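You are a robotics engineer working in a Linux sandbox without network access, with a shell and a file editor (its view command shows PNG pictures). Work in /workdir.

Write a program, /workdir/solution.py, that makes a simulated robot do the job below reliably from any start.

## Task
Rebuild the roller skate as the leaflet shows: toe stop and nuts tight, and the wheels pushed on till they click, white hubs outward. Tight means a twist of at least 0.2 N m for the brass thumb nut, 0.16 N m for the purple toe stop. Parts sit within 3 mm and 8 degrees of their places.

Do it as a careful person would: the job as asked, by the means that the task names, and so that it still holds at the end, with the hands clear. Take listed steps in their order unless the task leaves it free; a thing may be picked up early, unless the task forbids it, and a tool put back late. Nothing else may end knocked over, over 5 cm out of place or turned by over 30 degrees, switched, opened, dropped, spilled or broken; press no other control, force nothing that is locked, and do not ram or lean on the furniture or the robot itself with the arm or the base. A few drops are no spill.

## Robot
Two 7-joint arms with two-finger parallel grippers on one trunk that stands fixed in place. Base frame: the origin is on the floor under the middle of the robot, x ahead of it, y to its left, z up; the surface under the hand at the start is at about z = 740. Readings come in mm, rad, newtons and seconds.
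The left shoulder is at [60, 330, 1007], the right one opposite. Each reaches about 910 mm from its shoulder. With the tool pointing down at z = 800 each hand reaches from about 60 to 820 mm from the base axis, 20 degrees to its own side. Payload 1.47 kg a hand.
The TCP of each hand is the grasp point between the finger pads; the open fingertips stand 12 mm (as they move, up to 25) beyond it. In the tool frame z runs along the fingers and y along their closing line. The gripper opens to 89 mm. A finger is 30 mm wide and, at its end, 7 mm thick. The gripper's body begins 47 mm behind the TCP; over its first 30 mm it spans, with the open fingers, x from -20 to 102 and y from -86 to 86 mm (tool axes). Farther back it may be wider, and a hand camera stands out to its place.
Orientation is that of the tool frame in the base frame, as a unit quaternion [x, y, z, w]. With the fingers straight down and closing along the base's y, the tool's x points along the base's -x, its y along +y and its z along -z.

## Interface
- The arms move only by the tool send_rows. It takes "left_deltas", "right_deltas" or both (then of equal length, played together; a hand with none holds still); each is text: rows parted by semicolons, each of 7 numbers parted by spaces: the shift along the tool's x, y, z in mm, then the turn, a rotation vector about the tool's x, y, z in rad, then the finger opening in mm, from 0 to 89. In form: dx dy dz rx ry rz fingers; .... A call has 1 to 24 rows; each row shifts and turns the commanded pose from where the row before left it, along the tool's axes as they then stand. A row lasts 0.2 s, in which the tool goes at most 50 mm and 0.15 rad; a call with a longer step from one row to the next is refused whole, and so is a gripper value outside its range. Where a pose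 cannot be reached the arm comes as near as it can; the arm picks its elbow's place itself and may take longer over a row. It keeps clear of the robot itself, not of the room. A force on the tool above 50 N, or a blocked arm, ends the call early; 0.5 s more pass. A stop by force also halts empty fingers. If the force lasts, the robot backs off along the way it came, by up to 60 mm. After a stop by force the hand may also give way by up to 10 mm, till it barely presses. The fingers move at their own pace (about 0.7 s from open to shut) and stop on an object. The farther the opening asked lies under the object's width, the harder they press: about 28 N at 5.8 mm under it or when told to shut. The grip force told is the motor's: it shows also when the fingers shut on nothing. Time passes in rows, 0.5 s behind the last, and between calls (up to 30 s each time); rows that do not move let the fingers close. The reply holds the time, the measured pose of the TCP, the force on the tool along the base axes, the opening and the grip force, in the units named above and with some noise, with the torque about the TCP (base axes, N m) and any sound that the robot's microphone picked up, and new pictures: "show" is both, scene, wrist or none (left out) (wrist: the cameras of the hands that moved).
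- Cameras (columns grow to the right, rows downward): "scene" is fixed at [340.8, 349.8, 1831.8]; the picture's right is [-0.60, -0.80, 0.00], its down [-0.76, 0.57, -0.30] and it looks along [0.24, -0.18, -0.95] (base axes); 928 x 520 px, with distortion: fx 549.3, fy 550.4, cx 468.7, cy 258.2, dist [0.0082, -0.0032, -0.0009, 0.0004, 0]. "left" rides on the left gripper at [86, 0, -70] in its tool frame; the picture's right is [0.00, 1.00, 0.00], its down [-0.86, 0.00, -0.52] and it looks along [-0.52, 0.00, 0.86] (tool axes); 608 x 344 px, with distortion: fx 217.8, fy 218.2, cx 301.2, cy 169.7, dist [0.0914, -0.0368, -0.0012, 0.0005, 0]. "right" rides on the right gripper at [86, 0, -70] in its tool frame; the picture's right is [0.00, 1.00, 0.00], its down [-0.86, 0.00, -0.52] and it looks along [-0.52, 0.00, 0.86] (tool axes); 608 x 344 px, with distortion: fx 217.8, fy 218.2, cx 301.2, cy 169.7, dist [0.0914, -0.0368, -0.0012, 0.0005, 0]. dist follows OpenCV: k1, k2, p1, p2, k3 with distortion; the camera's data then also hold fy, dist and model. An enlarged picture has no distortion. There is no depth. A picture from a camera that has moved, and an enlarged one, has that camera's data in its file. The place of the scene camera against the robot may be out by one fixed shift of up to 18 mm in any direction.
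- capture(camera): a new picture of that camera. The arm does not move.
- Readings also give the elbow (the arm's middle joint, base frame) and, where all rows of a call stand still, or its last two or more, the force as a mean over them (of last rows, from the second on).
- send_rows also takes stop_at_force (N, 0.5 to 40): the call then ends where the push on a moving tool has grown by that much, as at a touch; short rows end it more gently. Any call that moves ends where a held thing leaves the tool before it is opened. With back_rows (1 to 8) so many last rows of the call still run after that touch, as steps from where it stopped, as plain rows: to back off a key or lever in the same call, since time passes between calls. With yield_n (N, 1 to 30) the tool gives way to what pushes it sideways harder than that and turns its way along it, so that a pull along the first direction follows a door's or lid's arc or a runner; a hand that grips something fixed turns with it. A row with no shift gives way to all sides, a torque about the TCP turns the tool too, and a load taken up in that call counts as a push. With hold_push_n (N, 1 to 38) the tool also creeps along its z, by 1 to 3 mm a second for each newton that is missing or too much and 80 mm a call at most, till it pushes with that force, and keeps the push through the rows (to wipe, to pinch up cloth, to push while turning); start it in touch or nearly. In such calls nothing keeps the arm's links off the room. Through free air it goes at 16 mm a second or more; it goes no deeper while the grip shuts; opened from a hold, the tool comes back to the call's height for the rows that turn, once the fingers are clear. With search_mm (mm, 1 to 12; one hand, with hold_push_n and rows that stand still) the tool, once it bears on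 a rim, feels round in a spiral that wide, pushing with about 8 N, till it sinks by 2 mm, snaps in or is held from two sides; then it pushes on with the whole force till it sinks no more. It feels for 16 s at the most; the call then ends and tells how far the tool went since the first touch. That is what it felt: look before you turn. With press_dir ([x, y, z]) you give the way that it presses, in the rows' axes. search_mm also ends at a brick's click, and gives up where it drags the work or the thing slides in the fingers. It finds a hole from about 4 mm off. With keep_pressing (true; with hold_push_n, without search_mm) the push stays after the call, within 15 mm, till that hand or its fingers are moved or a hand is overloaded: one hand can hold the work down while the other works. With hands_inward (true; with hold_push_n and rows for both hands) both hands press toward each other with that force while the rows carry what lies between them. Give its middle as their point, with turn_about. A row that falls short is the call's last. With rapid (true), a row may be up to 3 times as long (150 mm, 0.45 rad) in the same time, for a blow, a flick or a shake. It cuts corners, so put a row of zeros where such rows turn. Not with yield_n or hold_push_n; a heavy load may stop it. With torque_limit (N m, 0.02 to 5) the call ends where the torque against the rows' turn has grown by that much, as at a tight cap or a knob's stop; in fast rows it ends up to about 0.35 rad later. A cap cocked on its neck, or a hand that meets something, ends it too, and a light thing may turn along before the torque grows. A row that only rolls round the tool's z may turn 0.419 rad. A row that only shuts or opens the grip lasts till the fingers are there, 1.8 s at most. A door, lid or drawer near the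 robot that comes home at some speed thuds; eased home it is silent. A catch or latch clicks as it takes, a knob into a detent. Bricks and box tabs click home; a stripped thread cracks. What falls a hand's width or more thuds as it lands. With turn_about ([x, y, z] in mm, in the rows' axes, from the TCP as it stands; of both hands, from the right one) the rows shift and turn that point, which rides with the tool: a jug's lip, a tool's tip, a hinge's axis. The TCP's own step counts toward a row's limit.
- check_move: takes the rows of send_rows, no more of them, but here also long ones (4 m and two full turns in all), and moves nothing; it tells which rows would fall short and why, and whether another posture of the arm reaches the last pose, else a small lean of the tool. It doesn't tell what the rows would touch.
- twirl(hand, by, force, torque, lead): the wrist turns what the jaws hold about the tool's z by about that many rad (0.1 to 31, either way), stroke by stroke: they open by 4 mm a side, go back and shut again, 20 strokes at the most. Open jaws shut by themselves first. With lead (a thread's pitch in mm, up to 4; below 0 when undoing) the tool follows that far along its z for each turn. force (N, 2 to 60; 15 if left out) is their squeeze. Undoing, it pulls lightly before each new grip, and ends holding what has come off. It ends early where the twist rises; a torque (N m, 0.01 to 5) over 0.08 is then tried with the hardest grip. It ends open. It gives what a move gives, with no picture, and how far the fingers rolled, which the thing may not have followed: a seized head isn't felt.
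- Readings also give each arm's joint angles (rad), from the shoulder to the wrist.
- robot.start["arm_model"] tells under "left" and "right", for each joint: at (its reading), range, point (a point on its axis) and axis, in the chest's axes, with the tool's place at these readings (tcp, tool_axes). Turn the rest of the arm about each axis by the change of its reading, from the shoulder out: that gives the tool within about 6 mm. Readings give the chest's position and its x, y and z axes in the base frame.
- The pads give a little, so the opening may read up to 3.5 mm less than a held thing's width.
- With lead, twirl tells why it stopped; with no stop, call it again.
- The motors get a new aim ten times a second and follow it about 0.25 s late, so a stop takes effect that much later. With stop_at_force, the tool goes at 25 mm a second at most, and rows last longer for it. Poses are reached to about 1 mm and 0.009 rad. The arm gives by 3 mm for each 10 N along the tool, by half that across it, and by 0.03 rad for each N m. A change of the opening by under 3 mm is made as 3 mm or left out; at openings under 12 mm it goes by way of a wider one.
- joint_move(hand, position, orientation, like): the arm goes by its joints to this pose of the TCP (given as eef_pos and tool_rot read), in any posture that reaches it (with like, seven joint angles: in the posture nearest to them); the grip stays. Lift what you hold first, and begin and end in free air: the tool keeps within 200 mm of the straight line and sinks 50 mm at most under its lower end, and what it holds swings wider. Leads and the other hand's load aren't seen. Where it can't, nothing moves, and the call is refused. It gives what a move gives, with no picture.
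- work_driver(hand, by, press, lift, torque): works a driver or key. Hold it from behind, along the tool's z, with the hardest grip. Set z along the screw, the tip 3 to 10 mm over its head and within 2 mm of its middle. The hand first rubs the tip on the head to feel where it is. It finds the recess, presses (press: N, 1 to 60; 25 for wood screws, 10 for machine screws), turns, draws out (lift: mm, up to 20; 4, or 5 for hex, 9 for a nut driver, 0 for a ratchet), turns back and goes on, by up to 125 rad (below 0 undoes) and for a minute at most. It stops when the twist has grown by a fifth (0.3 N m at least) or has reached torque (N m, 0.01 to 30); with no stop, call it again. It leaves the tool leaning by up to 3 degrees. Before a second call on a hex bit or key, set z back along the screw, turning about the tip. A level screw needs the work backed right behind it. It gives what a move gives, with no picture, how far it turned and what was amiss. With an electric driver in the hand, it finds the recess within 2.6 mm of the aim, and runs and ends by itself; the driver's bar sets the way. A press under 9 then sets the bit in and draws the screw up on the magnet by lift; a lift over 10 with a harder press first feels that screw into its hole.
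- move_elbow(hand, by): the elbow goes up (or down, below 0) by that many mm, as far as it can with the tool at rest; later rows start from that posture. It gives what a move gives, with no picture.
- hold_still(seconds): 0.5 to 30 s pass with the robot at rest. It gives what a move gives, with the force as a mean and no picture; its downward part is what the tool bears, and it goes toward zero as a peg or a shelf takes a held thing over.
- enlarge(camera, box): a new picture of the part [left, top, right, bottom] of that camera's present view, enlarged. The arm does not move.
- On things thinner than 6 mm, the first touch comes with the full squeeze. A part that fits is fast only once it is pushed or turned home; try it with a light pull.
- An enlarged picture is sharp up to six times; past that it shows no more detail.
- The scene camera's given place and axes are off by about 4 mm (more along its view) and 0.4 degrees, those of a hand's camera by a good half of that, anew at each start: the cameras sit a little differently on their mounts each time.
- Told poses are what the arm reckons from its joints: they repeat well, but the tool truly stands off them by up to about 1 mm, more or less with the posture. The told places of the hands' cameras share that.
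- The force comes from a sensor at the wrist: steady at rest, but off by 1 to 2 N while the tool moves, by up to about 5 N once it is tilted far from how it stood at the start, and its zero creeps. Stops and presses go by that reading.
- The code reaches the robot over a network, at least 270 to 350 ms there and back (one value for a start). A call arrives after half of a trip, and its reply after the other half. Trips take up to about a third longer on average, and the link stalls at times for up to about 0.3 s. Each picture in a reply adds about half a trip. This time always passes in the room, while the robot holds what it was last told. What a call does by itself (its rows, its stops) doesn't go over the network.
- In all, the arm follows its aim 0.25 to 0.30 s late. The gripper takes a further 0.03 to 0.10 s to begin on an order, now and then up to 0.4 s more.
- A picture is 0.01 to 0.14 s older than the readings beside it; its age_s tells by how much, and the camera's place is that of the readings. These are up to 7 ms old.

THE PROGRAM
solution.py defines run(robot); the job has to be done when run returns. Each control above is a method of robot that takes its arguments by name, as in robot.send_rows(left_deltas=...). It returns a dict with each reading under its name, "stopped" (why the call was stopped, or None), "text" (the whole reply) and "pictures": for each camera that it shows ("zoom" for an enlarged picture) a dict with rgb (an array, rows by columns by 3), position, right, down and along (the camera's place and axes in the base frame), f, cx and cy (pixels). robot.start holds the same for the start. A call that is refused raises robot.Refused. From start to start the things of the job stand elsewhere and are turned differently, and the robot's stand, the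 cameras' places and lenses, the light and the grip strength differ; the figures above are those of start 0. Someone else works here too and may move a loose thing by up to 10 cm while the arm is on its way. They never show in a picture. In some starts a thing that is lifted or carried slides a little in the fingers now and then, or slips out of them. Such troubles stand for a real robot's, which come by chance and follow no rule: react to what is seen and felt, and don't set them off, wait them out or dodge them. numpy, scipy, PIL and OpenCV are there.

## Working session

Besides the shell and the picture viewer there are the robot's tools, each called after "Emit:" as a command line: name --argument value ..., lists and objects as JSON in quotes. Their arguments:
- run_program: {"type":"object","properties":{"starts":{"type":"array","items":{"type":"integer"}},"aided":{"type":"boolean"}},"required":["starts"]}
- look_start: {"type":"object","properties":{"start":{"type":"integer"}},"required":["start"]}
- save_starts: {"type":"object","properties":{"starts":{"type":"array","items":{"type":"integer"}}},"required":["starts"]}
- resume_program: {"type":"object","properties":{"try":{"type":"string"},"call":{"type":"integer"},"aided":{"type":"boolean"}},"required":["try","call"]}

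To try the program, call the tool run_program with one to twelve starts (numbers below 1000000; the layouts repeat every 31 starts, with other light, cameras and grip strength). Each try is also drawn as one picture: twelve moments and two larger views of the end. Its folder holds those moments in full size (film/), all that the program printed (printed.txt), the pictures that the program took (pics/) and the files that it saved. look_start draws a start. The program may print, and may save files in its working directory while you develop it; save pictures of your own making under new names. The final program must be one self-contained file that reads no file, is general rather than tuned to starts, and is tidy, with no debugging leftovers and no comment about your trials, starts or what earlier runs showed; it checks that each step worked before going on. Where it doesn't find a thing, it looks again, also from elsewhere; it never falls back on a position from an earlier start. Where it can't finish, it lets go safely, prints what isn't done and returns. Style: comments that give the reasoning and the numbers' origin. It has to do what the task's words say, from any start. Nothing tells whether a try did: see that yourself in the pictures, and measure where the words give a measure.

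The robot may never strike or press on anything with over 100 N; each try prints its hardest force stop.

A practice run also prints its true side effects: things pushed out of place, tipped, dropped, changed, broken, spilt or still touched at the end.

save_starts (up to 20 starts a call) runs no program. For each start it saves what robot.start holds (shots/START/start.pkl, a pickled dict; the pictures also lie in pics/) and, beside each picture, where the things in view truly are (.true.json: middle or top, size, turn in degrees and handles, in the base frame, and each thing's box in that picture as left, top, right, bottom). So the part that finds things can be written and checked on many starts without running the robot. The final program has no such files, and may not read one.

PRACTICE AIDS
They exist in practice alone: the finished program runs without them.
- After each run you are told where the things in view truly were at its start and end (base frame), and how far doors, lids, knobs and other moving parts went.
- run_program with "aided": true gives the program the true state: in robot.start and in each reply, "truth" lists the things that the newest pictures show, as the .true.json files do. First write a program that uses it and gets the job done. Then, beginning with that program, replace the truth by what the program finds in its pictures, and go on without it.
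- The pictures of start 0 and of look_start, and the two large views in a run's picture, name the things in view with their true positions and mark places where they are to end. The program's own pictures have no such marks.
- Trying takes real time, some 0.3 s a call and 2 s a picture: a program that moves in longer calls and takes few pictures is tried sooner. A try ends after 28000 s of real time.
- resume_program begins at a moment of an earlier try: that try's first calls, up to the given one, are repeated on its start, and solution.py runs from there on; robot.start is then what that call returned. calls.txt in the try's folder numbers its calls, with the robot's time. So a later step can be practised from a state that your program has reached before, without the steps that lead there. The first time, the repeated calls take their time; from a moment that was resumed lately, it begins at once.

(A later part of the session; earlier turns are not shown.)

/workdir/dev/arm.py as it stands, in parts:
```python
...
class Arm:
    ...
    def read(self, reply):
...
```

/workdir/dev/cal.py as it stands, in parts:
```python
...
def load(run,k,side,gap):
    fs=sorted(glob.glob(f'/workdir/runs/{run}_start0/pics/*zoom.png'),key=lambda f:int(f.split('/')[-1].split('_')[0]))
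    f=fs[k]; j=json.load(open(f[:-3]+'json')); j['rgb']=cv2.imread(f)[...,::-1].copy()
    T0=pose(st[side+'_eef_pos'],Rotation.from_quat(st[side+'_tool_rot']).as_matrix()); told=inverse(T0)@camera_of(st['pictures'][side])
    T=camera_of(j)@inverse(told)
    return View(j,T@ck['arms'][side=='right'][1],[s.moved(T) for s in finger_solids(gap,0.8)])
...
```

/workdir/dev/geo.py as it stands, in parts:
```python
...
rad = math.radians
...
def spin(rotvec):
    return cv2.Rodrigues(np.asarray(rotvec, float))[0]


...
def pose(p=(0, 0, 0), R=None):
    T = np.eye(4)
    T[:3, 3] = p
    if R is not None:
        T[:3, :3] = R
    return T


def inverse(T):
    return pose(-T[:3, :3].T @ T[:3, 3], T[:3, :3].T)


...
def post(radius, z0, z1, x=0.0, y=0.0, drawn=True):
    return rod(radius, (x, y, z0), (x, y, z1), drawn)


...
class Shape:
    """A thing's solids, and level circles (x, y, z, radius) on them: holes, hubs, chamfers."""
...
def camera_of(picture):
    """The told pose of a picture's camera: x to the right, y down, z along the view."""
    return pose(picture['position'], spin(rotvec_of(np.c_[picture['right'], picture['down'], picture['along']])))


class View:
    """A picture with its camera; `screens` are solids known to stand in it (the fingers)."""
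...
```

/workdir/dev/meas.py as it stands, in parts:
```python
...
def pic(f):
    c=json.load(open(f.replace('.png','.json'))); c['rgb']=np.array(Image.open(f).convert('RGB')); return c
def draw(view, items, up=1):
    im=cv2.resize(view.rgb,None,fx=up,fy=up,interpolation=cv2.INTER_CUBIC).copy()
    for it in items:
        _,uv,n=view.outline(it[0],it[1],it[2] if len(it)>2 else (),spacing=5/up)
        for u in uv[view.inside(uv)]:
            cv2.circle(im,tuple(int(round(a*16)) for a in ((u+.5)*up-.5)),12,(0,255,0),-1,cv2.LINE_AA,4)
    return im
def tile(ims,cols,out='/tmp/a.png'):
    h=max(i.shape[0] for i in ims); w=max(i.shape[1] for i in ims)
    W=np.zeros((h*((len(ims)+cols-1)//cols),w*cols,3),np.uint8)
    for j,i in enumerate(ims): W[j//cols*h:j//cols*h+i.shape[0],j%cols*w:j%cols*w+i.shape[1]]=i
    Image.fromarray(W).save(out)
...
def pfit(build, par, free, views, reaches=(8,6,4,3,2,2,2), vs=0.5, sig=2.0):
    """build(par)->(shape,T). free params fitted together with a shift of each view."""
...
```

```bash
cd /workdir; cat dev/meas.py dev/t9.py dev/sheet.py; ls runs/021_start1 | head -80; ls runs/021_start1/pics | head -50; cat runs/021_start1/printed.txt | cut -c1-200 | head -120
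```

```text
import sys,json,glob; sys.path.insert(0,'/workdir/dev')
from geo import *
from PIL import Image
np.set_printoptions(precision=2, suppress=True, linewidth=160)
def pic(f):
    c=json.load(open(f.replace('.png','.json'))); c['rgb']=np.array(Image.open(f).convert('RGB')); return c
def draw(view, items, up=1):
    im=cv2.resize(view.rgb,None,fx=up,fy=up,interpolation=cv2.INTER_CUBIC).copy()
    for it in items:
        _,uv,n=view.outline(it[0],it[1],it[2] if len(it)>2 else (),spacing=5/up)
        for u in uv[view.inside(uv)]:
            cv2.circle(im,tuple(int(round(a*16)) for a in ((u+.5)*up-.5)),12,(0,255,0),-1,cv2.LINE_AA,4)
    return im
def tile(ims,cols,out='/tmp/a.png'):
    h=max(i.shape[0] for i in ims); w=max(i.shape[1] for i in ims)
    W=np.zeros((h*((len(ims)+cols-1)//cols),w*cols,3),np.uint8)
    for j,i in enumerate(ims): W[j//cols*h:j//cols*h+i.shape[0],j%cols*w:j%cols*w+i.shape[1]]=i
    Image.fromarray(W).save(out)
def tool_axes(p):
    r,d,a=(np.array(p[k]) for k in('right','down','along'))
    return np.c_[-.857*d-.515*a, r, -.515*d+.857*a]

def ext(gap): return 55*math.sqrt(1-(0.645-(89-gap)/110)**2)-42.04
def fing(T,gap):
    g=gap/2; e=ext(gap); out=[]
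    for s in (-1,1):
        out+= [box((-17,17),(s*(g-1),s*(g+9)),(-30+e,14+e)).moved(T), box((-17,17),(s*g,s*(g+16)),(-50+e,2+e)).moved(T), box((-17,17),(s*g,s*(g+42)),(-80,-28+e)).moved(T)]
    return out
def mkview(f,he=(-1.78,.64,-1.,-1.73,-2.86,-4.44),gap=89):
    p=pic(f); A=tool_axes(p); T=pose(np.array(p['position'])-A@[86,0,-70],A)
    v=View(p,shifted(camera_of(p),A@np.array(he[:3])),fing(T,gap)); v.axes=v.axes@spin(A@np.array(he[3:])/1000).T; v.T=T
    return v
def pfit(build, par, free, views, reaches=(8,6,4,3,2,2,2), vs=0.5, sig=2.0):
    """build(par)->(shape,T). free params fitted together with a shift of each view."""
    par=dict(par); par0=dict(par); sh=np.zeros((len(views),3)); eye0=[v.eye.copy() for v in views]
    for reach in reaches:
        rows=[];rhs=[];W=[]
        shape,T=build(par)
        for j,v in enumerate(views):
            step=3*v.pixel_size(T[:3,3])
            def alle(shape,T,cnt=None):
                return [e for s in shape.placed(T) if s.drawn for e in s.edges(v.eye,step)]+[circle(apply(T,c[:3]),T[:3,:3],c[3],step) for c in shape.circles]
            E=alle(shape,T); pts=np.concatenate([e[0] for e in E]); tan=np.concatenate([e[1] for e in E]); eid=np.concatenate([[i]*len(e[0]) for i,e in enumerate(E)])
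            seen=np.ones(len(pts),bool)
            for s in shape.placed(T)+v.screens: seen&=~s.hides(v.eye,pts)
            uv=v.project(pts); seen&=v.inside(uv,4)
            pts,tan,uv,eid=pts[seen],tan[seen],uv[seen],eid[seen]
            al=unit(v.project(pts+.05*tan)-uv); n=np.c_[-al[:,1],al[:,0]]
            off,cl=v.edge_peaks(uv,n,reach); w=cl*np.exp(-2*(off/reach)**2); b=np.arange(len(uv)),w.argmax(1); off,w=off[b],w[b]
            J=np.zeros((len(pts),len(free)+3*len(views)))
            for i,k in enumerate(free):
                p2=dict(par); h=.02; p2[k]+=h; E2=alle(*build(p2))
                for e in np.unique(eid):
                    m=eid==e
                    if len(E2)!=len(E): continue
                    q,t=E2[e]; 
                    if len(q)!=len(E[e][0]):
                        p2[k]-=2*h; E3=alle(*build(p2)); p2[k]+=2*h; q=2*E[e][0]-E3[e][0] if len(E3[e][0])==len(E[e][0]) else q
                    if len(q)==len(E[e][0]): d=((pts[m][:,None]-E[e][0][None])**2).sum(2).argmin(1); J[m,i]=((v.project(q[d])-uv[m])*n[m]).sum(1)/h
            for a in range(3): J[:,len(free)+3*j+a]=((v.project(pts-.01*np.eye(3)[a])-uv)*n).sum(1)/.01
            rows.append(J);rhs.append(off);W.append(w/8)
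        J=np.concatenate(rows);r=np.concatenate(rhs);w=np.concatenate(W)
        pr=np.r_[[1/sig**2]*len(free),[1/vs**2]*sh.size]; cur=np.r_[[par[k]-par0[k] for k in free],sh.ravel()]
        H=J.T@(J*w[:,None])+np.diag(pr)
        d=np.linalg.solve(H,J.T@(w*r)-pr*cur)
        for i,k in enumerate(free): par[k]+=d[i]
        sh+=d[len(free):].reshape(-1,3)
        for v,e,s in zip(views,eye0,sh): v.eye=e+s
    sd=np.sqrt(np.diag(np.linalg.inv(H)))
    print(' '.join(f'{k}={par[k]:.2f}(±{sd[i]:.2f})' for i,k in enumerate(free))); print('view shifts',sh.round(2).tolist(),'support',w.mean()*8)
    return par
exec(open('/workdir/dev/meas.py').read()); exec(open('/workdir/dev/models.py').read())
import pickle
st=pickle.load(open('/workdir/runs/020_start0/ck558.pkl','rb')); B=[b for b in st['boards'] if b[1,3]<0][0]; mount=st['arms'][1][1]
told=pose((86,0,-70),np.c_[[0,1,0],[-.857,0,-.515],[-.515,0,.857]])
vs=[]
for n in (622,623,624,625,627,628,630,629):
    p=pic(f'/workdir/runs/020_start0/pics/{n}_zoom.png'); vs.append(View(p))
side=-1
def build(p):
    s=[box((-148,38.5),(side*-143,side*153),(-10,0))]
    for y in (-110,55): s+=[post(p['rw'],0,8,0,side*y),post(p['r'],8,p['hw'],0,side*y)]
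    for y in (-55,0): s+=[post(p['r'],0,p['hc'],0,side*y)]
    s+=[post(p['rt'],0,24,-117,side*68),post(p['r'],24,p['ht'],-117,side*68)]
    for y in (-113,-45):
        for x in (-1,1): s+=[box((-105+x*p['xr']-2.5,-105+x*p['xr']+2.5),(side*y-p['lr'],side*y+p['lr']),(0,p['hr']))]
    return Shape(s),shifted(B,(p['x'],p['y'],0))
par=dict(rw=7,r=4,hw=18,hc=14,rt=11,ht=36,xr=15,lr=20,hr=6,x=0,y=0)
par=pfit(build,par,list(par),vs,reaches=(12,10,8,6,4,3,2,2),vs=2,sig=3)
tile([draw(v,[build(par)]) for v in vs],3)
import sys
from PIL import Image, ImageDraw
def sheet(files, out, cols=2, w=760):
    ims=[Image.open(f).convert('RGB') for f in files]
    ims=[im.resize((w,int(im.height*w/im.width)),Image.LANCZOS) for im in ims]
    h=max(im.height for im in ims); rows=(len(ims)+cols-1)//cols
    W=Image.new('RGB',(w*cols,h*rows))
    for j,im in enumerate(ims):
        ImageDraw.Draw(im).text((3,3),files[j].split('/')[-1],fill=(255,255,0))
        W.paste(im,((j%cols)*w,(j//cols)*h))
    W.save(out)
if __name__=='__main__':
    sheet(sys.argv[3:], '/tmp/a.png', int(sys.argv[1]), int(sys.argv[2]))
calls.txt
ck26.pkl
f001_pads.jpg
f002_pads.jpg
f003_skate.jpg
f004_skate.jpg
f005_board.jpg
f006_board.jpg
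f007_stray_toe_stop.jpg
f008_stray2_toe_stop.jpg
f009_stray2_toe_stop.jpg
f010_pick_toe_stop.jpg
f011_stray_toe_stop.jpg
f012_stray2_toe_stop.jpg
f013_stray2_toe_stop.jpg
f014_stray_toe_stop.jpg
f015_stray2_toe_stop.jpg
f016_stray2_toe_stop.jpg
f017_pick_toe_stop.jpg
f018_stray_toe_stop.jpg
f019_stray2_toe_stop.jpg
f020_stray2_toe_stop.jpg
f021_pick_toe_stop.jpg
f022_stray_toe_stop.jpg
f023_stray2_toe_stop.jpg
f024_stray2_toe_stop.jpg
f025_stray_toe_stop.jpg
f026_stray2_toe_stop.jpg
f027_stray2_toe_stop.jpg
f028_stray_toe_stop.jpg
f029_stray2_toe_stop.jpg
f030_stray2_toe_stop.jpg
f031_pick_toe_stop.jpg
f032_stray_toe_stop.jpg
f033_stray2_toe_stop.jpg
f034_stray2_toe_stop.jpg
f035_pick_toe_stop.jpg
f036_stray_toe_stop.jpg
f037_stray2_toe_stop.jpg
f038_stray2_toe_stop.jpg
f039_pick_toe_stop.jpg
f040_stray_toe_stop.jpg
f041_stray2_toe_stop.jpg
f042_stray2_toe_stop.jpg
f043_pick_toe_stop.jpg
f044_stray_toe_stop.jpg
f045_stray2_toe_stop.jpg
f046_stray2_toe_stop.jpg
f047_pick_toe_stop.jpg
film
film.png
pics
printed.txt
solution.py
000_left.json
000_left.png
000_right.json
000_right.png
000_scene.json
000_scene.png
004_scene.json
004_scene.png
005_left.json
005_left.png
006_right.json
006_right.png
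008_zoom.json
008_zoom.png
011_zoom.json
011_zoom.png
015_left.json
015_left.png
016_zoom.json
016_zoom.png
017_zoom.json
017_zoom.png
020_zoom.json
020_zoom.png
025_zoom.json
025_zoom.png
029_zoom.json
029_zoom.png
030_zoom.json
030_zoom.png
033_zoom.json
033_zoom.png
037_zoom.json
037_zoom.png
051_zoom.json
051_zoom.png
052_zoom.json
052_zoom.png
055_zoom.json
055_zoom.png
057_zoom.json
057_zoom.png
058_zoom.json
058_zoom.png
061_zoom.json
061_zoom.png
065_zoom.json
065_zoom.png
070_zoom.json
070_zoom.png
3.6 l swing<park<survey p[ 449.6  486.6 1109.9] F[-0.7 -0.2  0.1] M[ 0.02 -0.09 -0.01] g88.8 q-0.4 -0.6 -0.0 2.3 -0.0 0.9 0.0
7.5 r swing<park<survey p[ 469.4 -423.  1109.8] F[-0.1  0.3 -0.1] M[-0.04 -0.03 -0.01] g88.8 q-0.2 -0.6 -0.0 2.3 -0.0 0.9 0.0
10.6 l fingers<find_camera<survey p[ 449.7  486.6 1109.9] F[-0.3  0.1  0.2] M[-0.02 -0.03 -0.02] g44.0 q-0.4 -0.6 -0.0 2.3 -0.0 0.9 0.0
calib left 0.54 [-1.95  1.95  2.87]
13.4 r fingers<find_camera<survey p[ 469.6 -422.6 1109.8] F[-0.1  0.3 -0.2] M[-0.04 -0.02 -0.01] g44.0 q-0.2 -0.6 -0.0 2.3 -0.0 0.9 0.0
calib right 0.59 [ 0.2  -0.8   0.87]
17.3 l swing<overlook<find_skate p[ 645.9   83.  1042.9] F[-0.4 -0.2  0.1] M[ 0.03 -0.04  0.03] g44.0 q0.4 0.2 0.0 1.7 0.0 0.8 -0.0
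19.5 l fingers<overlook<find_skate p[ 645.2   81.7 1043. ] F[-0.4 -0.1  0. ] M[ 0.02 -0.06  0.02] g88.8 q0.4 0.2 0.0 1.7 0.0 0.8 -0.0
skate 0.78 [718.92 110.55 901.45] [-0.01 -0.01  0.11]
25.9 l swing<overlook<find_board p[ 601.4  373.8 1044. ] F[-0.4  0.2  0.1] M[-0.03 -0.04 -0.01] g88.8 q-0.1 -0.1 -0.0 2.1 -0.0 0.7 0.0
board 1 0.7 [684.37 309.67 750.38] [  0.     0.   -17.44]
  hub 1.0 0.38 [137. 116.  83.] [143.  45.  45.]
  hub 1.0 0.22 [170. 148. 105.] [157.  70.  57.]
30.3 l swing<park<use p[ 437.   517.2 1109.8] F[-0.2 -0.1  0.1] M[ 0.   -0.02  0.  ] g88.8 q-0.5 -0.6 -0.0 2.3 -0.0 0.9 0.0
32.0 r swing<overlook<find_board p[ 586.8 -236.2 1044.8] F[-0.4  0.3  0.1] M[-0.04 -0.06 -0.01] g44.0 q0.2 -0.1 0.0 2.1 0.0 0.7 -0.0
33.5 r fingers<overlook<find_board p[ 586.1 -237.4 1044.6] F[-0.4  0.5  0.3] M[-0.08 -0.03 -0.03] g88.8 q0.2 -0.1 0.0 2.1 0.0 0.7 -0.0
board -1 0.66 [ 698.53 -175.91  750.7 ] [ 0.    0.   -5.89]
  hub 1.0 0.39 [253. 249. 217.] [251.  89. 129.]
  hub 1.0 0.24 [255. 254. 253.] [243. 138. 158.]
37.8 r swing<park<use p[ 473.1 -410.9 1110.3] F[-0.4  0.8 -0.2] M[-0.11 -0.07 -0.05] g88.8 q-0.2 -0.6 0.0 2.3 -0.0 0.9 0.0
40.7 l swing<overlook<hunt p[ 486.6  102.8 1044.5] F[-0.2 -0.3 -0.3] M[ 0.03 -0.04  0.02] g88.8 q0.5 -0.3 0.0 2.3 0.0 0.7 -0.0
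  stray toe stop 0.91 (array([524.71,  76.11, 764.26]), array([ 0., -0., -1.]))
45.9 l move<pick_out<hunt p[ 373.   -10.2 1044.7] F[-0.5 -0.2  0.1] M[ 0.04 -0.06  0.04] g88.8 q0.5 -0.4 0.3 2.3 -0.1 0.7 0.4
  two looks 0.9 [524.76  75.74 762.69] [ 0.02 -0.   -1.  ] level 0.7 [524.31  75.2  764.8 ] [ 0. -0. -1.]
CHECKPOINT 26
== turn over toe stop: left cost 13.50 z [ 0.56  0.66 -0.49] -> [ 0.48 -0.15 -0.87] at [659.56 390.83 771.19]
56.0 l swing<take<turn_over p[ 511.6   59.4 1044.4] F[-0.9  0.1  0.4] M[-0.06 -0.02 -0.1 ] g88.8 q1.1 0.3 -0.1 1.8 -1.0 1.5 2.1
58.5 l move<take<turn_over p[511.1  59.9 843. ] F[-0.9  0.   0.3] M[-0.04 -0.03 -0.08] g58.1 q1.0 0.6 -0.1 1.9 -1.0 1.3 2.4
  pick toe stop 0.88 (array([524.75,  76.17, 762.84]), array([-0.01,  0.42,  0.15]), array([0., 0., 0.]))
63.0 l move<take<turn_over p[511.   59.7 774.7] F[-0.7  0.2  0.4] M[-0.06 -0.02 -0.08] g58.1 q1.0 0.7 -0.1 1.9 -1.0 1.2 2.5
64.3 l fingers<take<turn_over p[510.9  59.8 774.7] F[-0.8  0.3  0.6] M[-0.05 -0.02 -0.08] g38.1 q1.0 0.7 -0.1 1.9 -1.0 1.2 2.5
70.8 l move<carry<lay_down p[ 620.6  327.2 1019.7] F[-0.2  0.1 -0.4] M[-0.01 -0.02  0.  ] g37.5 q0.4 0.1 -0.5 1.9 0.1 0.9 2.4
74.8 l move<carry<lay_down p[648.1 394.6 818.2] F[-0.4 -0.3 -0.4] M[ 0.04 -0.04  0.03] g37.5 q0.2 0.4 -0.3 2.1 1.1 0.3 1.8
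77.1 l move<lay_down<turn_over p[647.5 394.7 792.9] F[-0.3  0.1 -0.5] M[-0.01 -0.04  0.01] g37.5 q0.1 0.5 -0.2 2.0 1.2 0.3 1.7
78.4 l fingers<lay_down<turn_over p[647.6 394.6 793.1] F[-0.2 -0.2 -0.1] M[ 0.02 -0.03  0.02] g48.3 q0.1 0.5 -0.2 2.0 1.2 0.3 1.7
81.0 l move<rise<use p[ 620.9  391.4 1045. ] F[-0.4 -0.1  0.1] M[ 0.02 -0.05  0.03] g48.3 q0.4 -0.0 -0.5 2.0 0.3 0.7 2.5
84.9 l swing<overlook<hunt p[ 613.8  387.9 1044.9] F[-0.3  0.  -0.2] M[ 0.   -0.05  0.  ] g48.3 q0.1 -0.1 -0.2 2.0 -0.0 0.7 0.0
86.3 l fingers<overlook<hunt p[ 613.7  388.  1044.6] F[-0.4  0.  -0.2] M[ 0.   -0.06  0.  ] g88.3 q0.1 -0.1 -0.2 2.0 -0.0 0.7 0.0
  stray toe stop 0.57 (array([661.09, 385.44, 765.18]), array([-0.,  0., -1.]))
90.5 l move<pick_out<hunt p[ 575.3  227.3 1044.8] F[-0.3  0.1 -0.1] M[-0.01 -0.04  0.  ] g88.3 q0.2 -0.1 0.0 2.1 -0.2 0.7 0.5
  two looks 0.35 [660.51 385.59 769.32] [ 0.02  0.05 -1.  ] level 0.3 [660.46 385.27 764.8 ] [ 0.  0. -1.]
93.7 l swing<overlook<hunt p[ 702.2  377.1 1045.1] F[-0.6  0.1 -0.2] M[-0.02 -0.09 -0.01] g88.3 q-0.1 0.2 0.0 1.7 -0.0 0.8 0.0
  stray toe stop 0.74 (array([661.71, 385.54, 766.28]), array([-0.09,  0.01, -1.  ]))
98.9 l move<pick_out<hunt p[ 540.6  531.1 1044.8] F[-0.4  0.1  0. ] M[-0.02 -0.06 -0.01] g88.3 q-0.3 -0.2 -0.2 2.1 0.2 0.7 -0.5
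  two looks 0.4 [661.96 384.98 767.7 ] [-0.12 -0.06 -0.99] level 0.31 [661.13 385.32 764.81] [-0. -0. -1.]
== turn over toe stop: left cost 20.93 z [ 0.38 -0.14 -0.91] -> [ 0.48 -0.15 -0.87] at [659.56 390.83 767.18]
107.8 l swing<take<turn_over p[ 651.8  389.7 1044.2] F[ 0.   0.1 -0.1] M[-0.01 -0.01  0.  ] g88.3 q-0.1 0.1 -0.0 1.8 0.3 0.9 -0.4
110.8 l move<take<turn_over p[652.5 388.3 847.8] F[-0.3  0.1  0. ] M[-0.02 -0.04  0.  ] g57.5 q-0.2 0.4 0.1 2.1 0.4 0.4 -0.6
  pick toe stop 0.27 (array([661.03, 384.46, 767.28]), array([-0.94, -0.52, -0.42]), array([-0., -0.,  0.]))
toe stop: the toe stop is not where it was; trying again
113.7 l move<rise<use p[ 625.3  385.6 1044.5] F[-0.1  0.   0.1] M[ 0.   -0.01  0.01] g57.5 q-0.2 0.0 0.0 1.9 0.3 0.8 -0.4
115.3 l swing<overlook<hunt p[ 615.9  382.  1044.3] F[0.  0.3 0. ] M[-0.04  0.01 -0.02] g57.5 q-0.2 -0.1 0.1 2.0 0.0 0.7 -0.0
116.7 l fingers<overlook<hunt p[ 615.9  382.2 1044.2] F[-0.2  0.4  0. ] M[-0.06 -0.02 -0.02] g88.3 q-0.2 -0.1 0.1 2.0 0.0 0.7 -0.0
  stray toe stop 0.57 (array([661.12, 385.53, 765.44]), array([ 0.,  0., -1.]))
120.7 l move<pick_out<hunt p[ 573.2  229.2 1044.7] F[-0.3  0.3  0.1] M[-0.04 -0.03 -0.01] g88.3 q-0.0 -0.2 0.3 2.1 -0.1 0.7 0.4
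  two looks 0.35 [660.46 385.55 772.37] [ 0.03  0.05 -1.  ] level 0.28 [660.54 385.36 764.8 ] [ 0.  0. -1.]
== turn over toe stop: left cost 21.24 z [ 0.29  0.   -0.96] -> [ 0.25 -0.08 -0.97] at [659.56 390.83 767.18]
129.2 l swing<take<turn_over p[ 654.   385.9 1044.7] F[-0.2  0.5 -0.4] M[-0.07 -0.05 -0.01] g88.3 q-0.2 0.2 0.1 1.7 0.0 1.0 -0.3
131.4 l move<take<turn_over p[653.5 385.7 846.7] F[-0.2  0.   0. ] M[ 0.   -0.04  0.01] g57.5 q-0.1 0.4 0.0 2.0 0.0 0.5 -0.3
  pick toe stop 0.33 (array([660.75, 383.88, 773.02]), array([ 0.29, -1.67,  0.64]), array([ 0., -0.,  0.]))
135.3 l move<take<turn_over p[653.2 383.9 795.6] F[-0.1  0.3  0.2] M[-0.05 -0.01  0.  ] g57.5 q-0.1 0.5 0.0 2.0 0.0 0.4 -0.3
137.2 l fingers<take<turn_over p[653.2 384.  796.2] F[0.  0.1 0.3] M[-0.07 -0.01 -0.01] g36.7 q-0.1 0.5 0.0 2.0 0.0 0.4 -0.3
141.6 l move<carry<lay_down p[653.1 392.7 816.1] F[-0.1  0.1 -0.7] M[-0.01 -0.02  0.  ] g36.7 q-0.2 0.5 0.0 1.9 0.2 0.5 -0.6
143.7 l move<lay_down<turn_over p[653.6 392.8 796.7] F[-0.4  0.3  0.5] M[-0.04  0.01  0.  ] g36.7 q-0.2 0.5 0.0 1.9 0.2 0.4 -0.6 stopped in row 2 (left hand): the force on the tool changed by as much 
145.0 l fingers<lay_down<turn_over p[653.6 392.9 796.7] F[-0.1  0.2  0.1] M[-0.03 -0.01  0.  ] g49.7 q-0.2 0.5 0.0 1.9 0.2 0.5 -0.6
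147.5 l move<rise<use p[ 625.8  390.3 1044. ] F[-0.2 -0.1  0.1] M[ 0.02 -0.03  0.02] g49.7 q-0.2 0.1 0.0 1.7 0.1 1.0 -0.5
149.1 l swing<overlook<hunt p[ 612.8  387.1 1044.4] F[-0.3 -0.1  0.2] M[ 0.02 -0.03  0.01] g49.7 q-0.1 -0.1 0.0 2.0 0.0 0.7 -0.0
150.5 l fingers<overlook<hunt p[ 613.   387.4 1044.6] F[-0.3  0.   0. ] M[ 0.   -0.04  0.01] g88.3 q-0.1 -0.1 0.0 2.0 0.0 0.7 -0.0
  stray toe stop 0.61 (array([659.82, 388.83, 765.47]), array([-0.,  0., -1.]))
154.7 l move<pick_out<hunt p[ 573.7  232.3 1044.4] F[-0.3  0.2  0. ] M[-0.03 -0.04 -0.01] g88.3 q-0.0 -0.2 0.2 2.1 -0.2 0.7 0.4
  two looks 0.35 [659.4  389.25 767.58] [ 0.02  0.08 -1.  ] level 0.27 [659.13 389.07 764.8 ] [ 0.  0. -1.]
157.8 l swing<overlook<hunt p[ 701.5  377.6 1045.1] F[-0.2  0.1  0. ] M[-0.01 -0.03  0.  ] g88.3 q-0.1 0.2 0.0 1.7 -0.0 0.8 0.0
  stray toe stop 0.72 (array([660.21, 388.93, 766.34]), array([-0.1 ,  0.01, -1.  ]))
162.9 l move<pick_out<hunt p[ 540.   534.  1044.3] F[-0.5  0.  -0.1] M[ 0.   -0.08  0.01] g88.3 q-0.3 -0.2 -0.2 2.1 0.2 0.7 -0.5
  two looks 0.38 [660.63 388.74 769.11] [-0.16 -0.01 -0.99] level 0.32 [659.84 388.75 764.81] [-0. -0. -1.]
165.5 l swing<overlook<hunt p[ 502.4  376.4 1045.2] F[0.2 0.1 0.4] M[-0.02  0.03  0.  ] g88.3 q-0.1 -0.4 0.0 2.4 0.0 0.7 -0.0
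  stray toe stop 0.61 (array([660.81, 388.15, 766.52]), array([ 0.04,  0.03, -1.  ]))
169.7 l move<pick_out<hunt p[ 555.9  531.5 1044.3] F[-0.6 -0.1  0. ] M[ 0.01 -0.08  0.01] g88.3 q-0.1 -0.1 -0.3 2.1 0.2 0.7 -0.4
  two looks 0.39 [660.75 387.96 765.95] [ 0.11 -0.03 -0.99] level 0.31 [660.85 387.58 764.8 ] [ 0. -0. -1.]
== turn over toe stop: left cost 20.87 z [ 0.36 -0.07 -0.93] -> [ 0.25 -0.08 -0.97] at [659.56 390.83 767.18]
178.7 l swing<take<turn_over p[ 651.7  390.3 1044.9] F[-0.2 -0.1  0.1] M[ 0.01 -0.02  0.01] g88.3 q-0.1 0.1 0.0 1.8 0.2 0.9 -0.4
181.7 l move<take<turn_over p[652.1 389.6 846.5] F[-0.3  0.2 -0.1] M[-0.01 -0.04  0.  ] g58.3 q-0.2 0.4 0.1 2.1 0.3 0.4 -0.5
  pick toe stop 0.34 (array([659.33, 388.28, 766.5 ]), array([-1.42,  0.32,  0.55]), array([ 0., -0.,  0.]))
185.9 l move<take<turn_over p[650.1 390.1 788.7] F[ 0.  -0.1  0. ] M[0.01 0.   0.01] g58.3 q-0.2 0.5 0.1 2.1 0.3 0.2 -0.6
187.2 l fingers<take<turn_over p[650.1 390.1 789. ] F[-0.4 -0.1  0.5] M[0. 0. 0.] g40.0 q-0.2 0.5 0.1 2.1 0.3 0.2 -0.6
191.6 l move<carry<lay_down p[653.2 392.7 815.9] F[-0.1  0.3 -0.4] M[-0.03 -0.01  0.  ] g40.0 q-0.2 0.5 0.0 1.9 0.2 0.5 -0.6
193.9 l move<lay_down<turn_over p[653.  392.5 790.7] F[-0.2  0.  -0.5] M[ 0.   -0.04  0.01] g40.0 q-0.2 0.5 0.0 1.9 0.2 0.4 -0.6
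195.2 l fingers<lay_down<turn_over p[653.  392.6 790.8] F[-0.2  0.  -0.2] M[ 0.01 -0.04  0.01] g48.9 q-0.2 0.5 0.0 1.9 0.2 0.4 -0.6
197.8 l move<rise<use p[ 625.9  390.6 1045.1] F[-0.3  0.1  0. ] M[ 0.   -0.05  0.01] g48.9 q-0.2 0.1 0.0 1.7 0.1 1.0 -0.5
199.4 l swing<overlook<hunt p[ 613.   387.3 1045.1] F[-0.3  0.2 -0.1] M[-0.03 -0.05 -0.01] g48.9 q-0.1 -0.1 0.0 2.0 0.0 0.7 -0.0
200.8 l fingers<overlook<hunt p[ 613.3  387.5 1045.1] F[-0.1  0.4 -0.2] M[-0.05 -0.03 -0.02] g88.8 q-0.1 -0.1 0.0 2.0 0.0 0.7 -0.0
  stray toe stop 0.59 (array([657.75, 390.4 , 765.02]), array([ 0.,  0., -1.]))
205.0 l move<pick_out<hunt p[ 541.4  532.3 1044.6] F[-0.2  0.  -0.1] M[ 0.01 -0.03  0.01] g88.8 q-0.2 -0.2 -0.2 2.1 0.2 0.7 -0.4
  two looks 0.38 [657.52 390.35 769.78] [ 0.08 -0.07 -0.99] level 0.28 [657.58 390.5  764.8 ] [ 0. -0. -1.]
== turn over toe stop: left cost 21.03 z [ 0.33 -0.12 -0.94] -> [ 0.25 -0.08 -0.97] at [659.56 390.83 767.18]
213.7 l swing<take<turn_over p[ 648.6  393.7 1045.2] F[-0.1  0.2 -0.2] M[-0.02 -0.03  0.  ] g88.8 q-0.1 0.1 -0.1 1.7 0.2 0.9 -0.4
216.7 l move<take<turn_over p[649.5 392.9 847.9] F[-0.3 -0.2 -0.1] M[ 0.02 -0.04  0.02] g57.5 q-0.2 0.4 0.1 2.0 0.3 0.4 -0.6
  pick toe stop 0.41 (array([657.58, 389.48, 766.87]), array([ 0.06, -0.87, -2.92]), array([0., 0., 0.]))
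220.8 l move<take<turn_over p[650.4 392.5 793. ] F[-0.4 -0.1  0.1] M[ 0.01 -0.05  0.01] g57.5 q-0.2 0.5 0.1 2.0 0.3 0.3 -0.6
222.8 l fingers<take<turn_over p[650.  392.5 793.2] F[-0.4 -0.2  0.4] M[-0.01  0.    0.01] g40.0 q-0.2 0.5 0.1 2.0 0.3 0.3 -0.6
227.3 l move<carry<lay_down p[653.1 392.9 816.2] F[ 0.1  0.  -0.6] M[0. 0. 0.] g40.0 q-0.2 0.5 0.1 1.9 0.2 0.5 -0.6
229.5 l move<lay_down<turn_over p[653.9 393.3 794.4] F[-0.5  0.1  0.4] M[-0.02 -0.01  0.  ] g40.0 q-0.2 0.5 0.1 1.9 0.2 0.4 -0.6 stopped in row 3 (left hand): the force on the tool changed by as much 
230.7 l fingers<lay_down<turn_over p[653.9 393.3 794.4] F[-0.2  0.   0.1] M[ 0.   -0.03  0.01] g48.3 q-0.2 0.5 0.1 1.9 0.2 0.4 -0.6
233.3 l move<rise<use p[ 626.6  391.1 1044.4] F[-0.3  0.   0. ] M[ 0.   -0.04  0.01] g48.3 q-0.2 0.1 0.0 1.7 0.1 1.0 -0.5
235.0 l swing<overlook<hunt p[ 613.1  387.  1044.5] F[-0.2  0.3  0.1] M[-0.03 -0.02 -0.01] g48.3 q-0.2 -0.1 0.1 2.0 0.0 0.7 -0.0
236.5 l fingers<overlook<hunt p[ 613.2  387.2 1044.5] F[-0.5  0.2  0.1] M[-0.03 -0.07 -0.01] g88.3 q-0.2 -0.1 0.1 2.0 0.0 0.7 -0.0
  stray toe stop 0.55 (array([657.48, 392.28, 765.17]), array([ 0.,  0., -1.]))
240.5 l move<pick_out<hunt p[ 570.8  235.3 1044.4] F[-0.3  0.3  0.2] M[-0.04 -0.03 -0.02] g88.3 q-0.0 -0.2 0.3 2.2 -0.1 0.7 0.4
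  two looks 0.37 [657.44 392.4  772.48] [-0.    0.13 -0.99] level 0.27 [657.42 392.23 764.81] [-0.  0. -1.]
== turn over toe stop: left cost 20.91 z [ 0.49  0.03 -0.87] -> [ 0.48 -0.15 -0.87] at [659.56 390.83 767.18]
249.0 l swing<take<turn_over p[ 645.7  392.  1044.6] F[ 0.3 -0.4  0. ] M[0.05 0.03 0.03] g88.3 q-0.1 0.0 0.0 2.0 0.0 0.6 -0.4
251.3 l move<take<turn_over p[645.8 391.7 849.4] F[-0.3  0.   0.3] M[ 0.   -0.02  0.01] g57.5 q-0.1 0.3 0.1 2.2 0.1 0.1 -0.4
  pick toe stop 0.44 (array([656.37, 391.34, 770.59]), array([-1.07, -1.06, -1.89]), array([ 0., -0., -0.]))
255.4 l move<take<turn_over p[644.5 390.4 794.6] F[-0.5  0.1  0.1] M[-0.01 -0.06  0.  ] g57.5 q-0.2 0.5 0.1 2.2 0.1 -0.0 -0.4
257.4 l fingers<take<turn_over p[644.6 391.1 795. ] F[-0.5  0.1  2.4] M[ 0.   -0.06  0.01] g38.1 q-0.2 0.5 0.1 2.2 0.1 -0.0 -0.4
262.1 l move<carry<lay_down p[647.7 395.2 814.2] F[-0.3  0.2 -0.4] M[-0.03 -0.04  0.  ] g38.1 q-0.3 0.4 0.2 2.1 0.8 0.2 -1.2
264.1 l move<lay_down<turn_over p[648.3 394.4 795.5] F[-0.6 -0.2  0.3] M[ 0.04 -0.01  0.03] g38.1 q-0.3 0.5 0.2 2.1 0.8 0.1 -1.2 stopped in row 2 (left hand): the force on the tool changed by as much 
265.4 l fingers<lay_down<turn_over p[648.3 394.4 795.5] F[-0.3 -0.1  0.3] M[ 0.02 -0.03  0.02] g48.9 q-0.3 0.5 0.2 2.1 0.8 0.1 -1.2
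267.8 l move<rise<use p[ 620.6  391.9 1044.5] F[-0.5 -0.3 -0.3] M[ 0.04 -0.1   0.04] g48.9 q-0.2 -0.0 -0.0 2.0 0.4 0.7 -0.7
269.7 l swing<overlook<hunt p[ 613.7  387.6 1044.5] F[-0.3 -0.1  0.1] M[ 0.02 -0.02  0.01] g48.9 q-0.1 -0.1 0.0 2.0 0.0 0.7 -0.0
```

```bash
cd /workdir/runs/021_start1; python3 ../../dev/sheet.py 3 600 f008* f009* f010* f012* f013* f015* f016* f017* f021*
```

```text
(no output)
```

View /tmp/a.png

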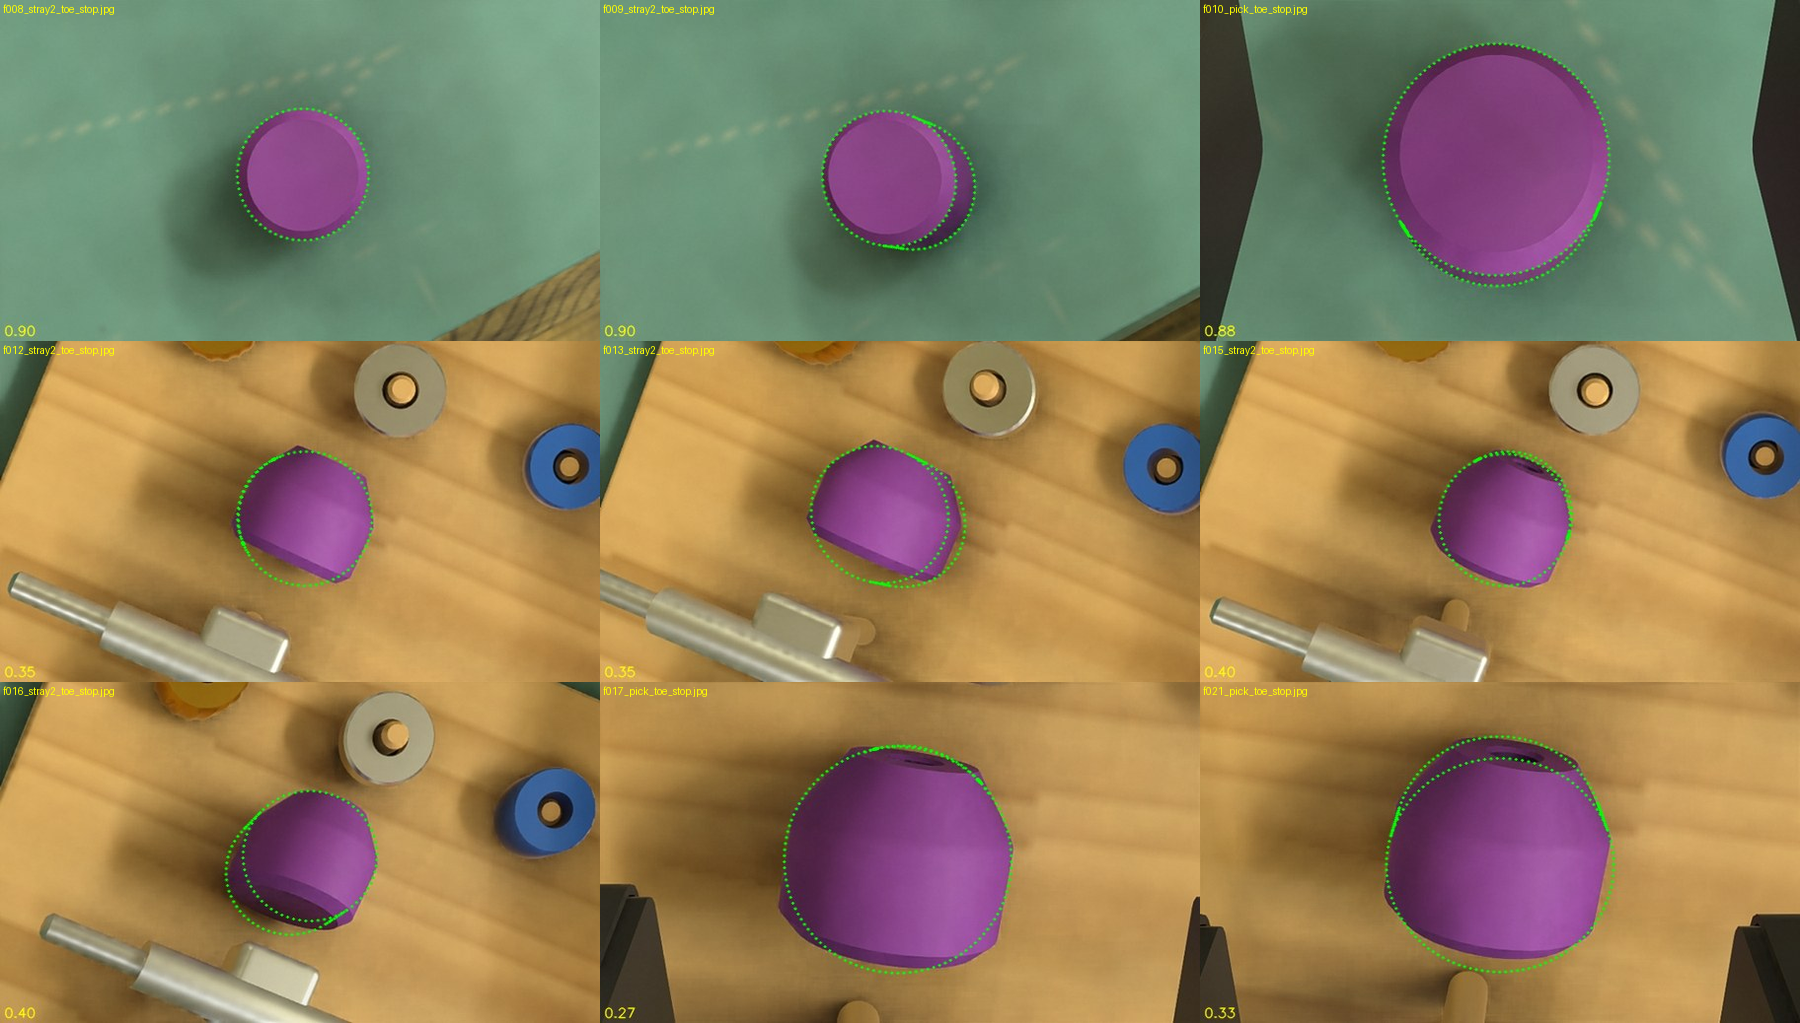

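```bash
cd /workdir/dev; cat > t11.py <<'EOF'
exec(open('/workdir/dev/meas.py').read()); exec(open('/workdir/dev/models.py').read())
import pickle
st=pickle.load(open('/workdir/runs/021_start1/ck26.pkl','rb')); mount=st['arms'][0][1]
told=inverse(pose(st['start']['left_eef_pos'],Rotation.from_quat(st['start']['left_tool_rot']).as_matrix()))@camera_of(st['start']['pictures']['left'])
def V(n):
    p=pic(f'/workdir/runs/021_start1/pics/{n:03d}_zoom.png'); return View(p,camera_of(p)@inverse(told)@mount)
vs=[V(n) for n in (52,55,58,61,65)]
def build(p):
    s=[post(p['R'],p['z0'],p['z1']),post(p['rt'],0,15,drawn=False),post(p['rb'],p['zb'],0,drawn=False)]
    c=[(0,0,15,p['rt']),(0,0,p['zb'],p['rb']),(0,0,p['zb'],p['rh'])]
    return Shape(s,c),pose((p['x'],p['y'],p['z']),spin(p['yaw']/20*Z)@spin((math.pi/2+p['tilt']/20)*Y))
par=dict(R=19,z0=-4.4,z1=11.7,rt=16,rb=12,zb=-15,rh=4,x=660.5,y=385.5,z=769,yaw=20*rad(165),tilt=0)
par=pfit(build,par,list(par),vs,reaches=(14,12,10,8,6,4,3,2,2),vs=0.7,sig=3)
tile([draw(v,[build(par)]) for v in vs],3)
EOF
python3 t11.py
```

```text
R=18.95(±0.07) z0=-4.80(±0.15) z1=12.62(±0.10) rt=14.27(±0.20) rb=11.15(±0.21) zb=-16.08(±0.12) rh=4.37(±0.51) x=661.93(±0.32) y=384.83(±0.32) z=768.04(±0.87) yaw=56.32(±0.07) tilt=-0.93(±0.09)
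view shifts [[-0.07, -0.01, 0.14], [-0.51, 0.09, -0.15], [-0.3, -0.29, -0.25], [-0.01, -0.07, 0.18], [0.81, 0.32, 0.13]] support 0.38491447597583417
```

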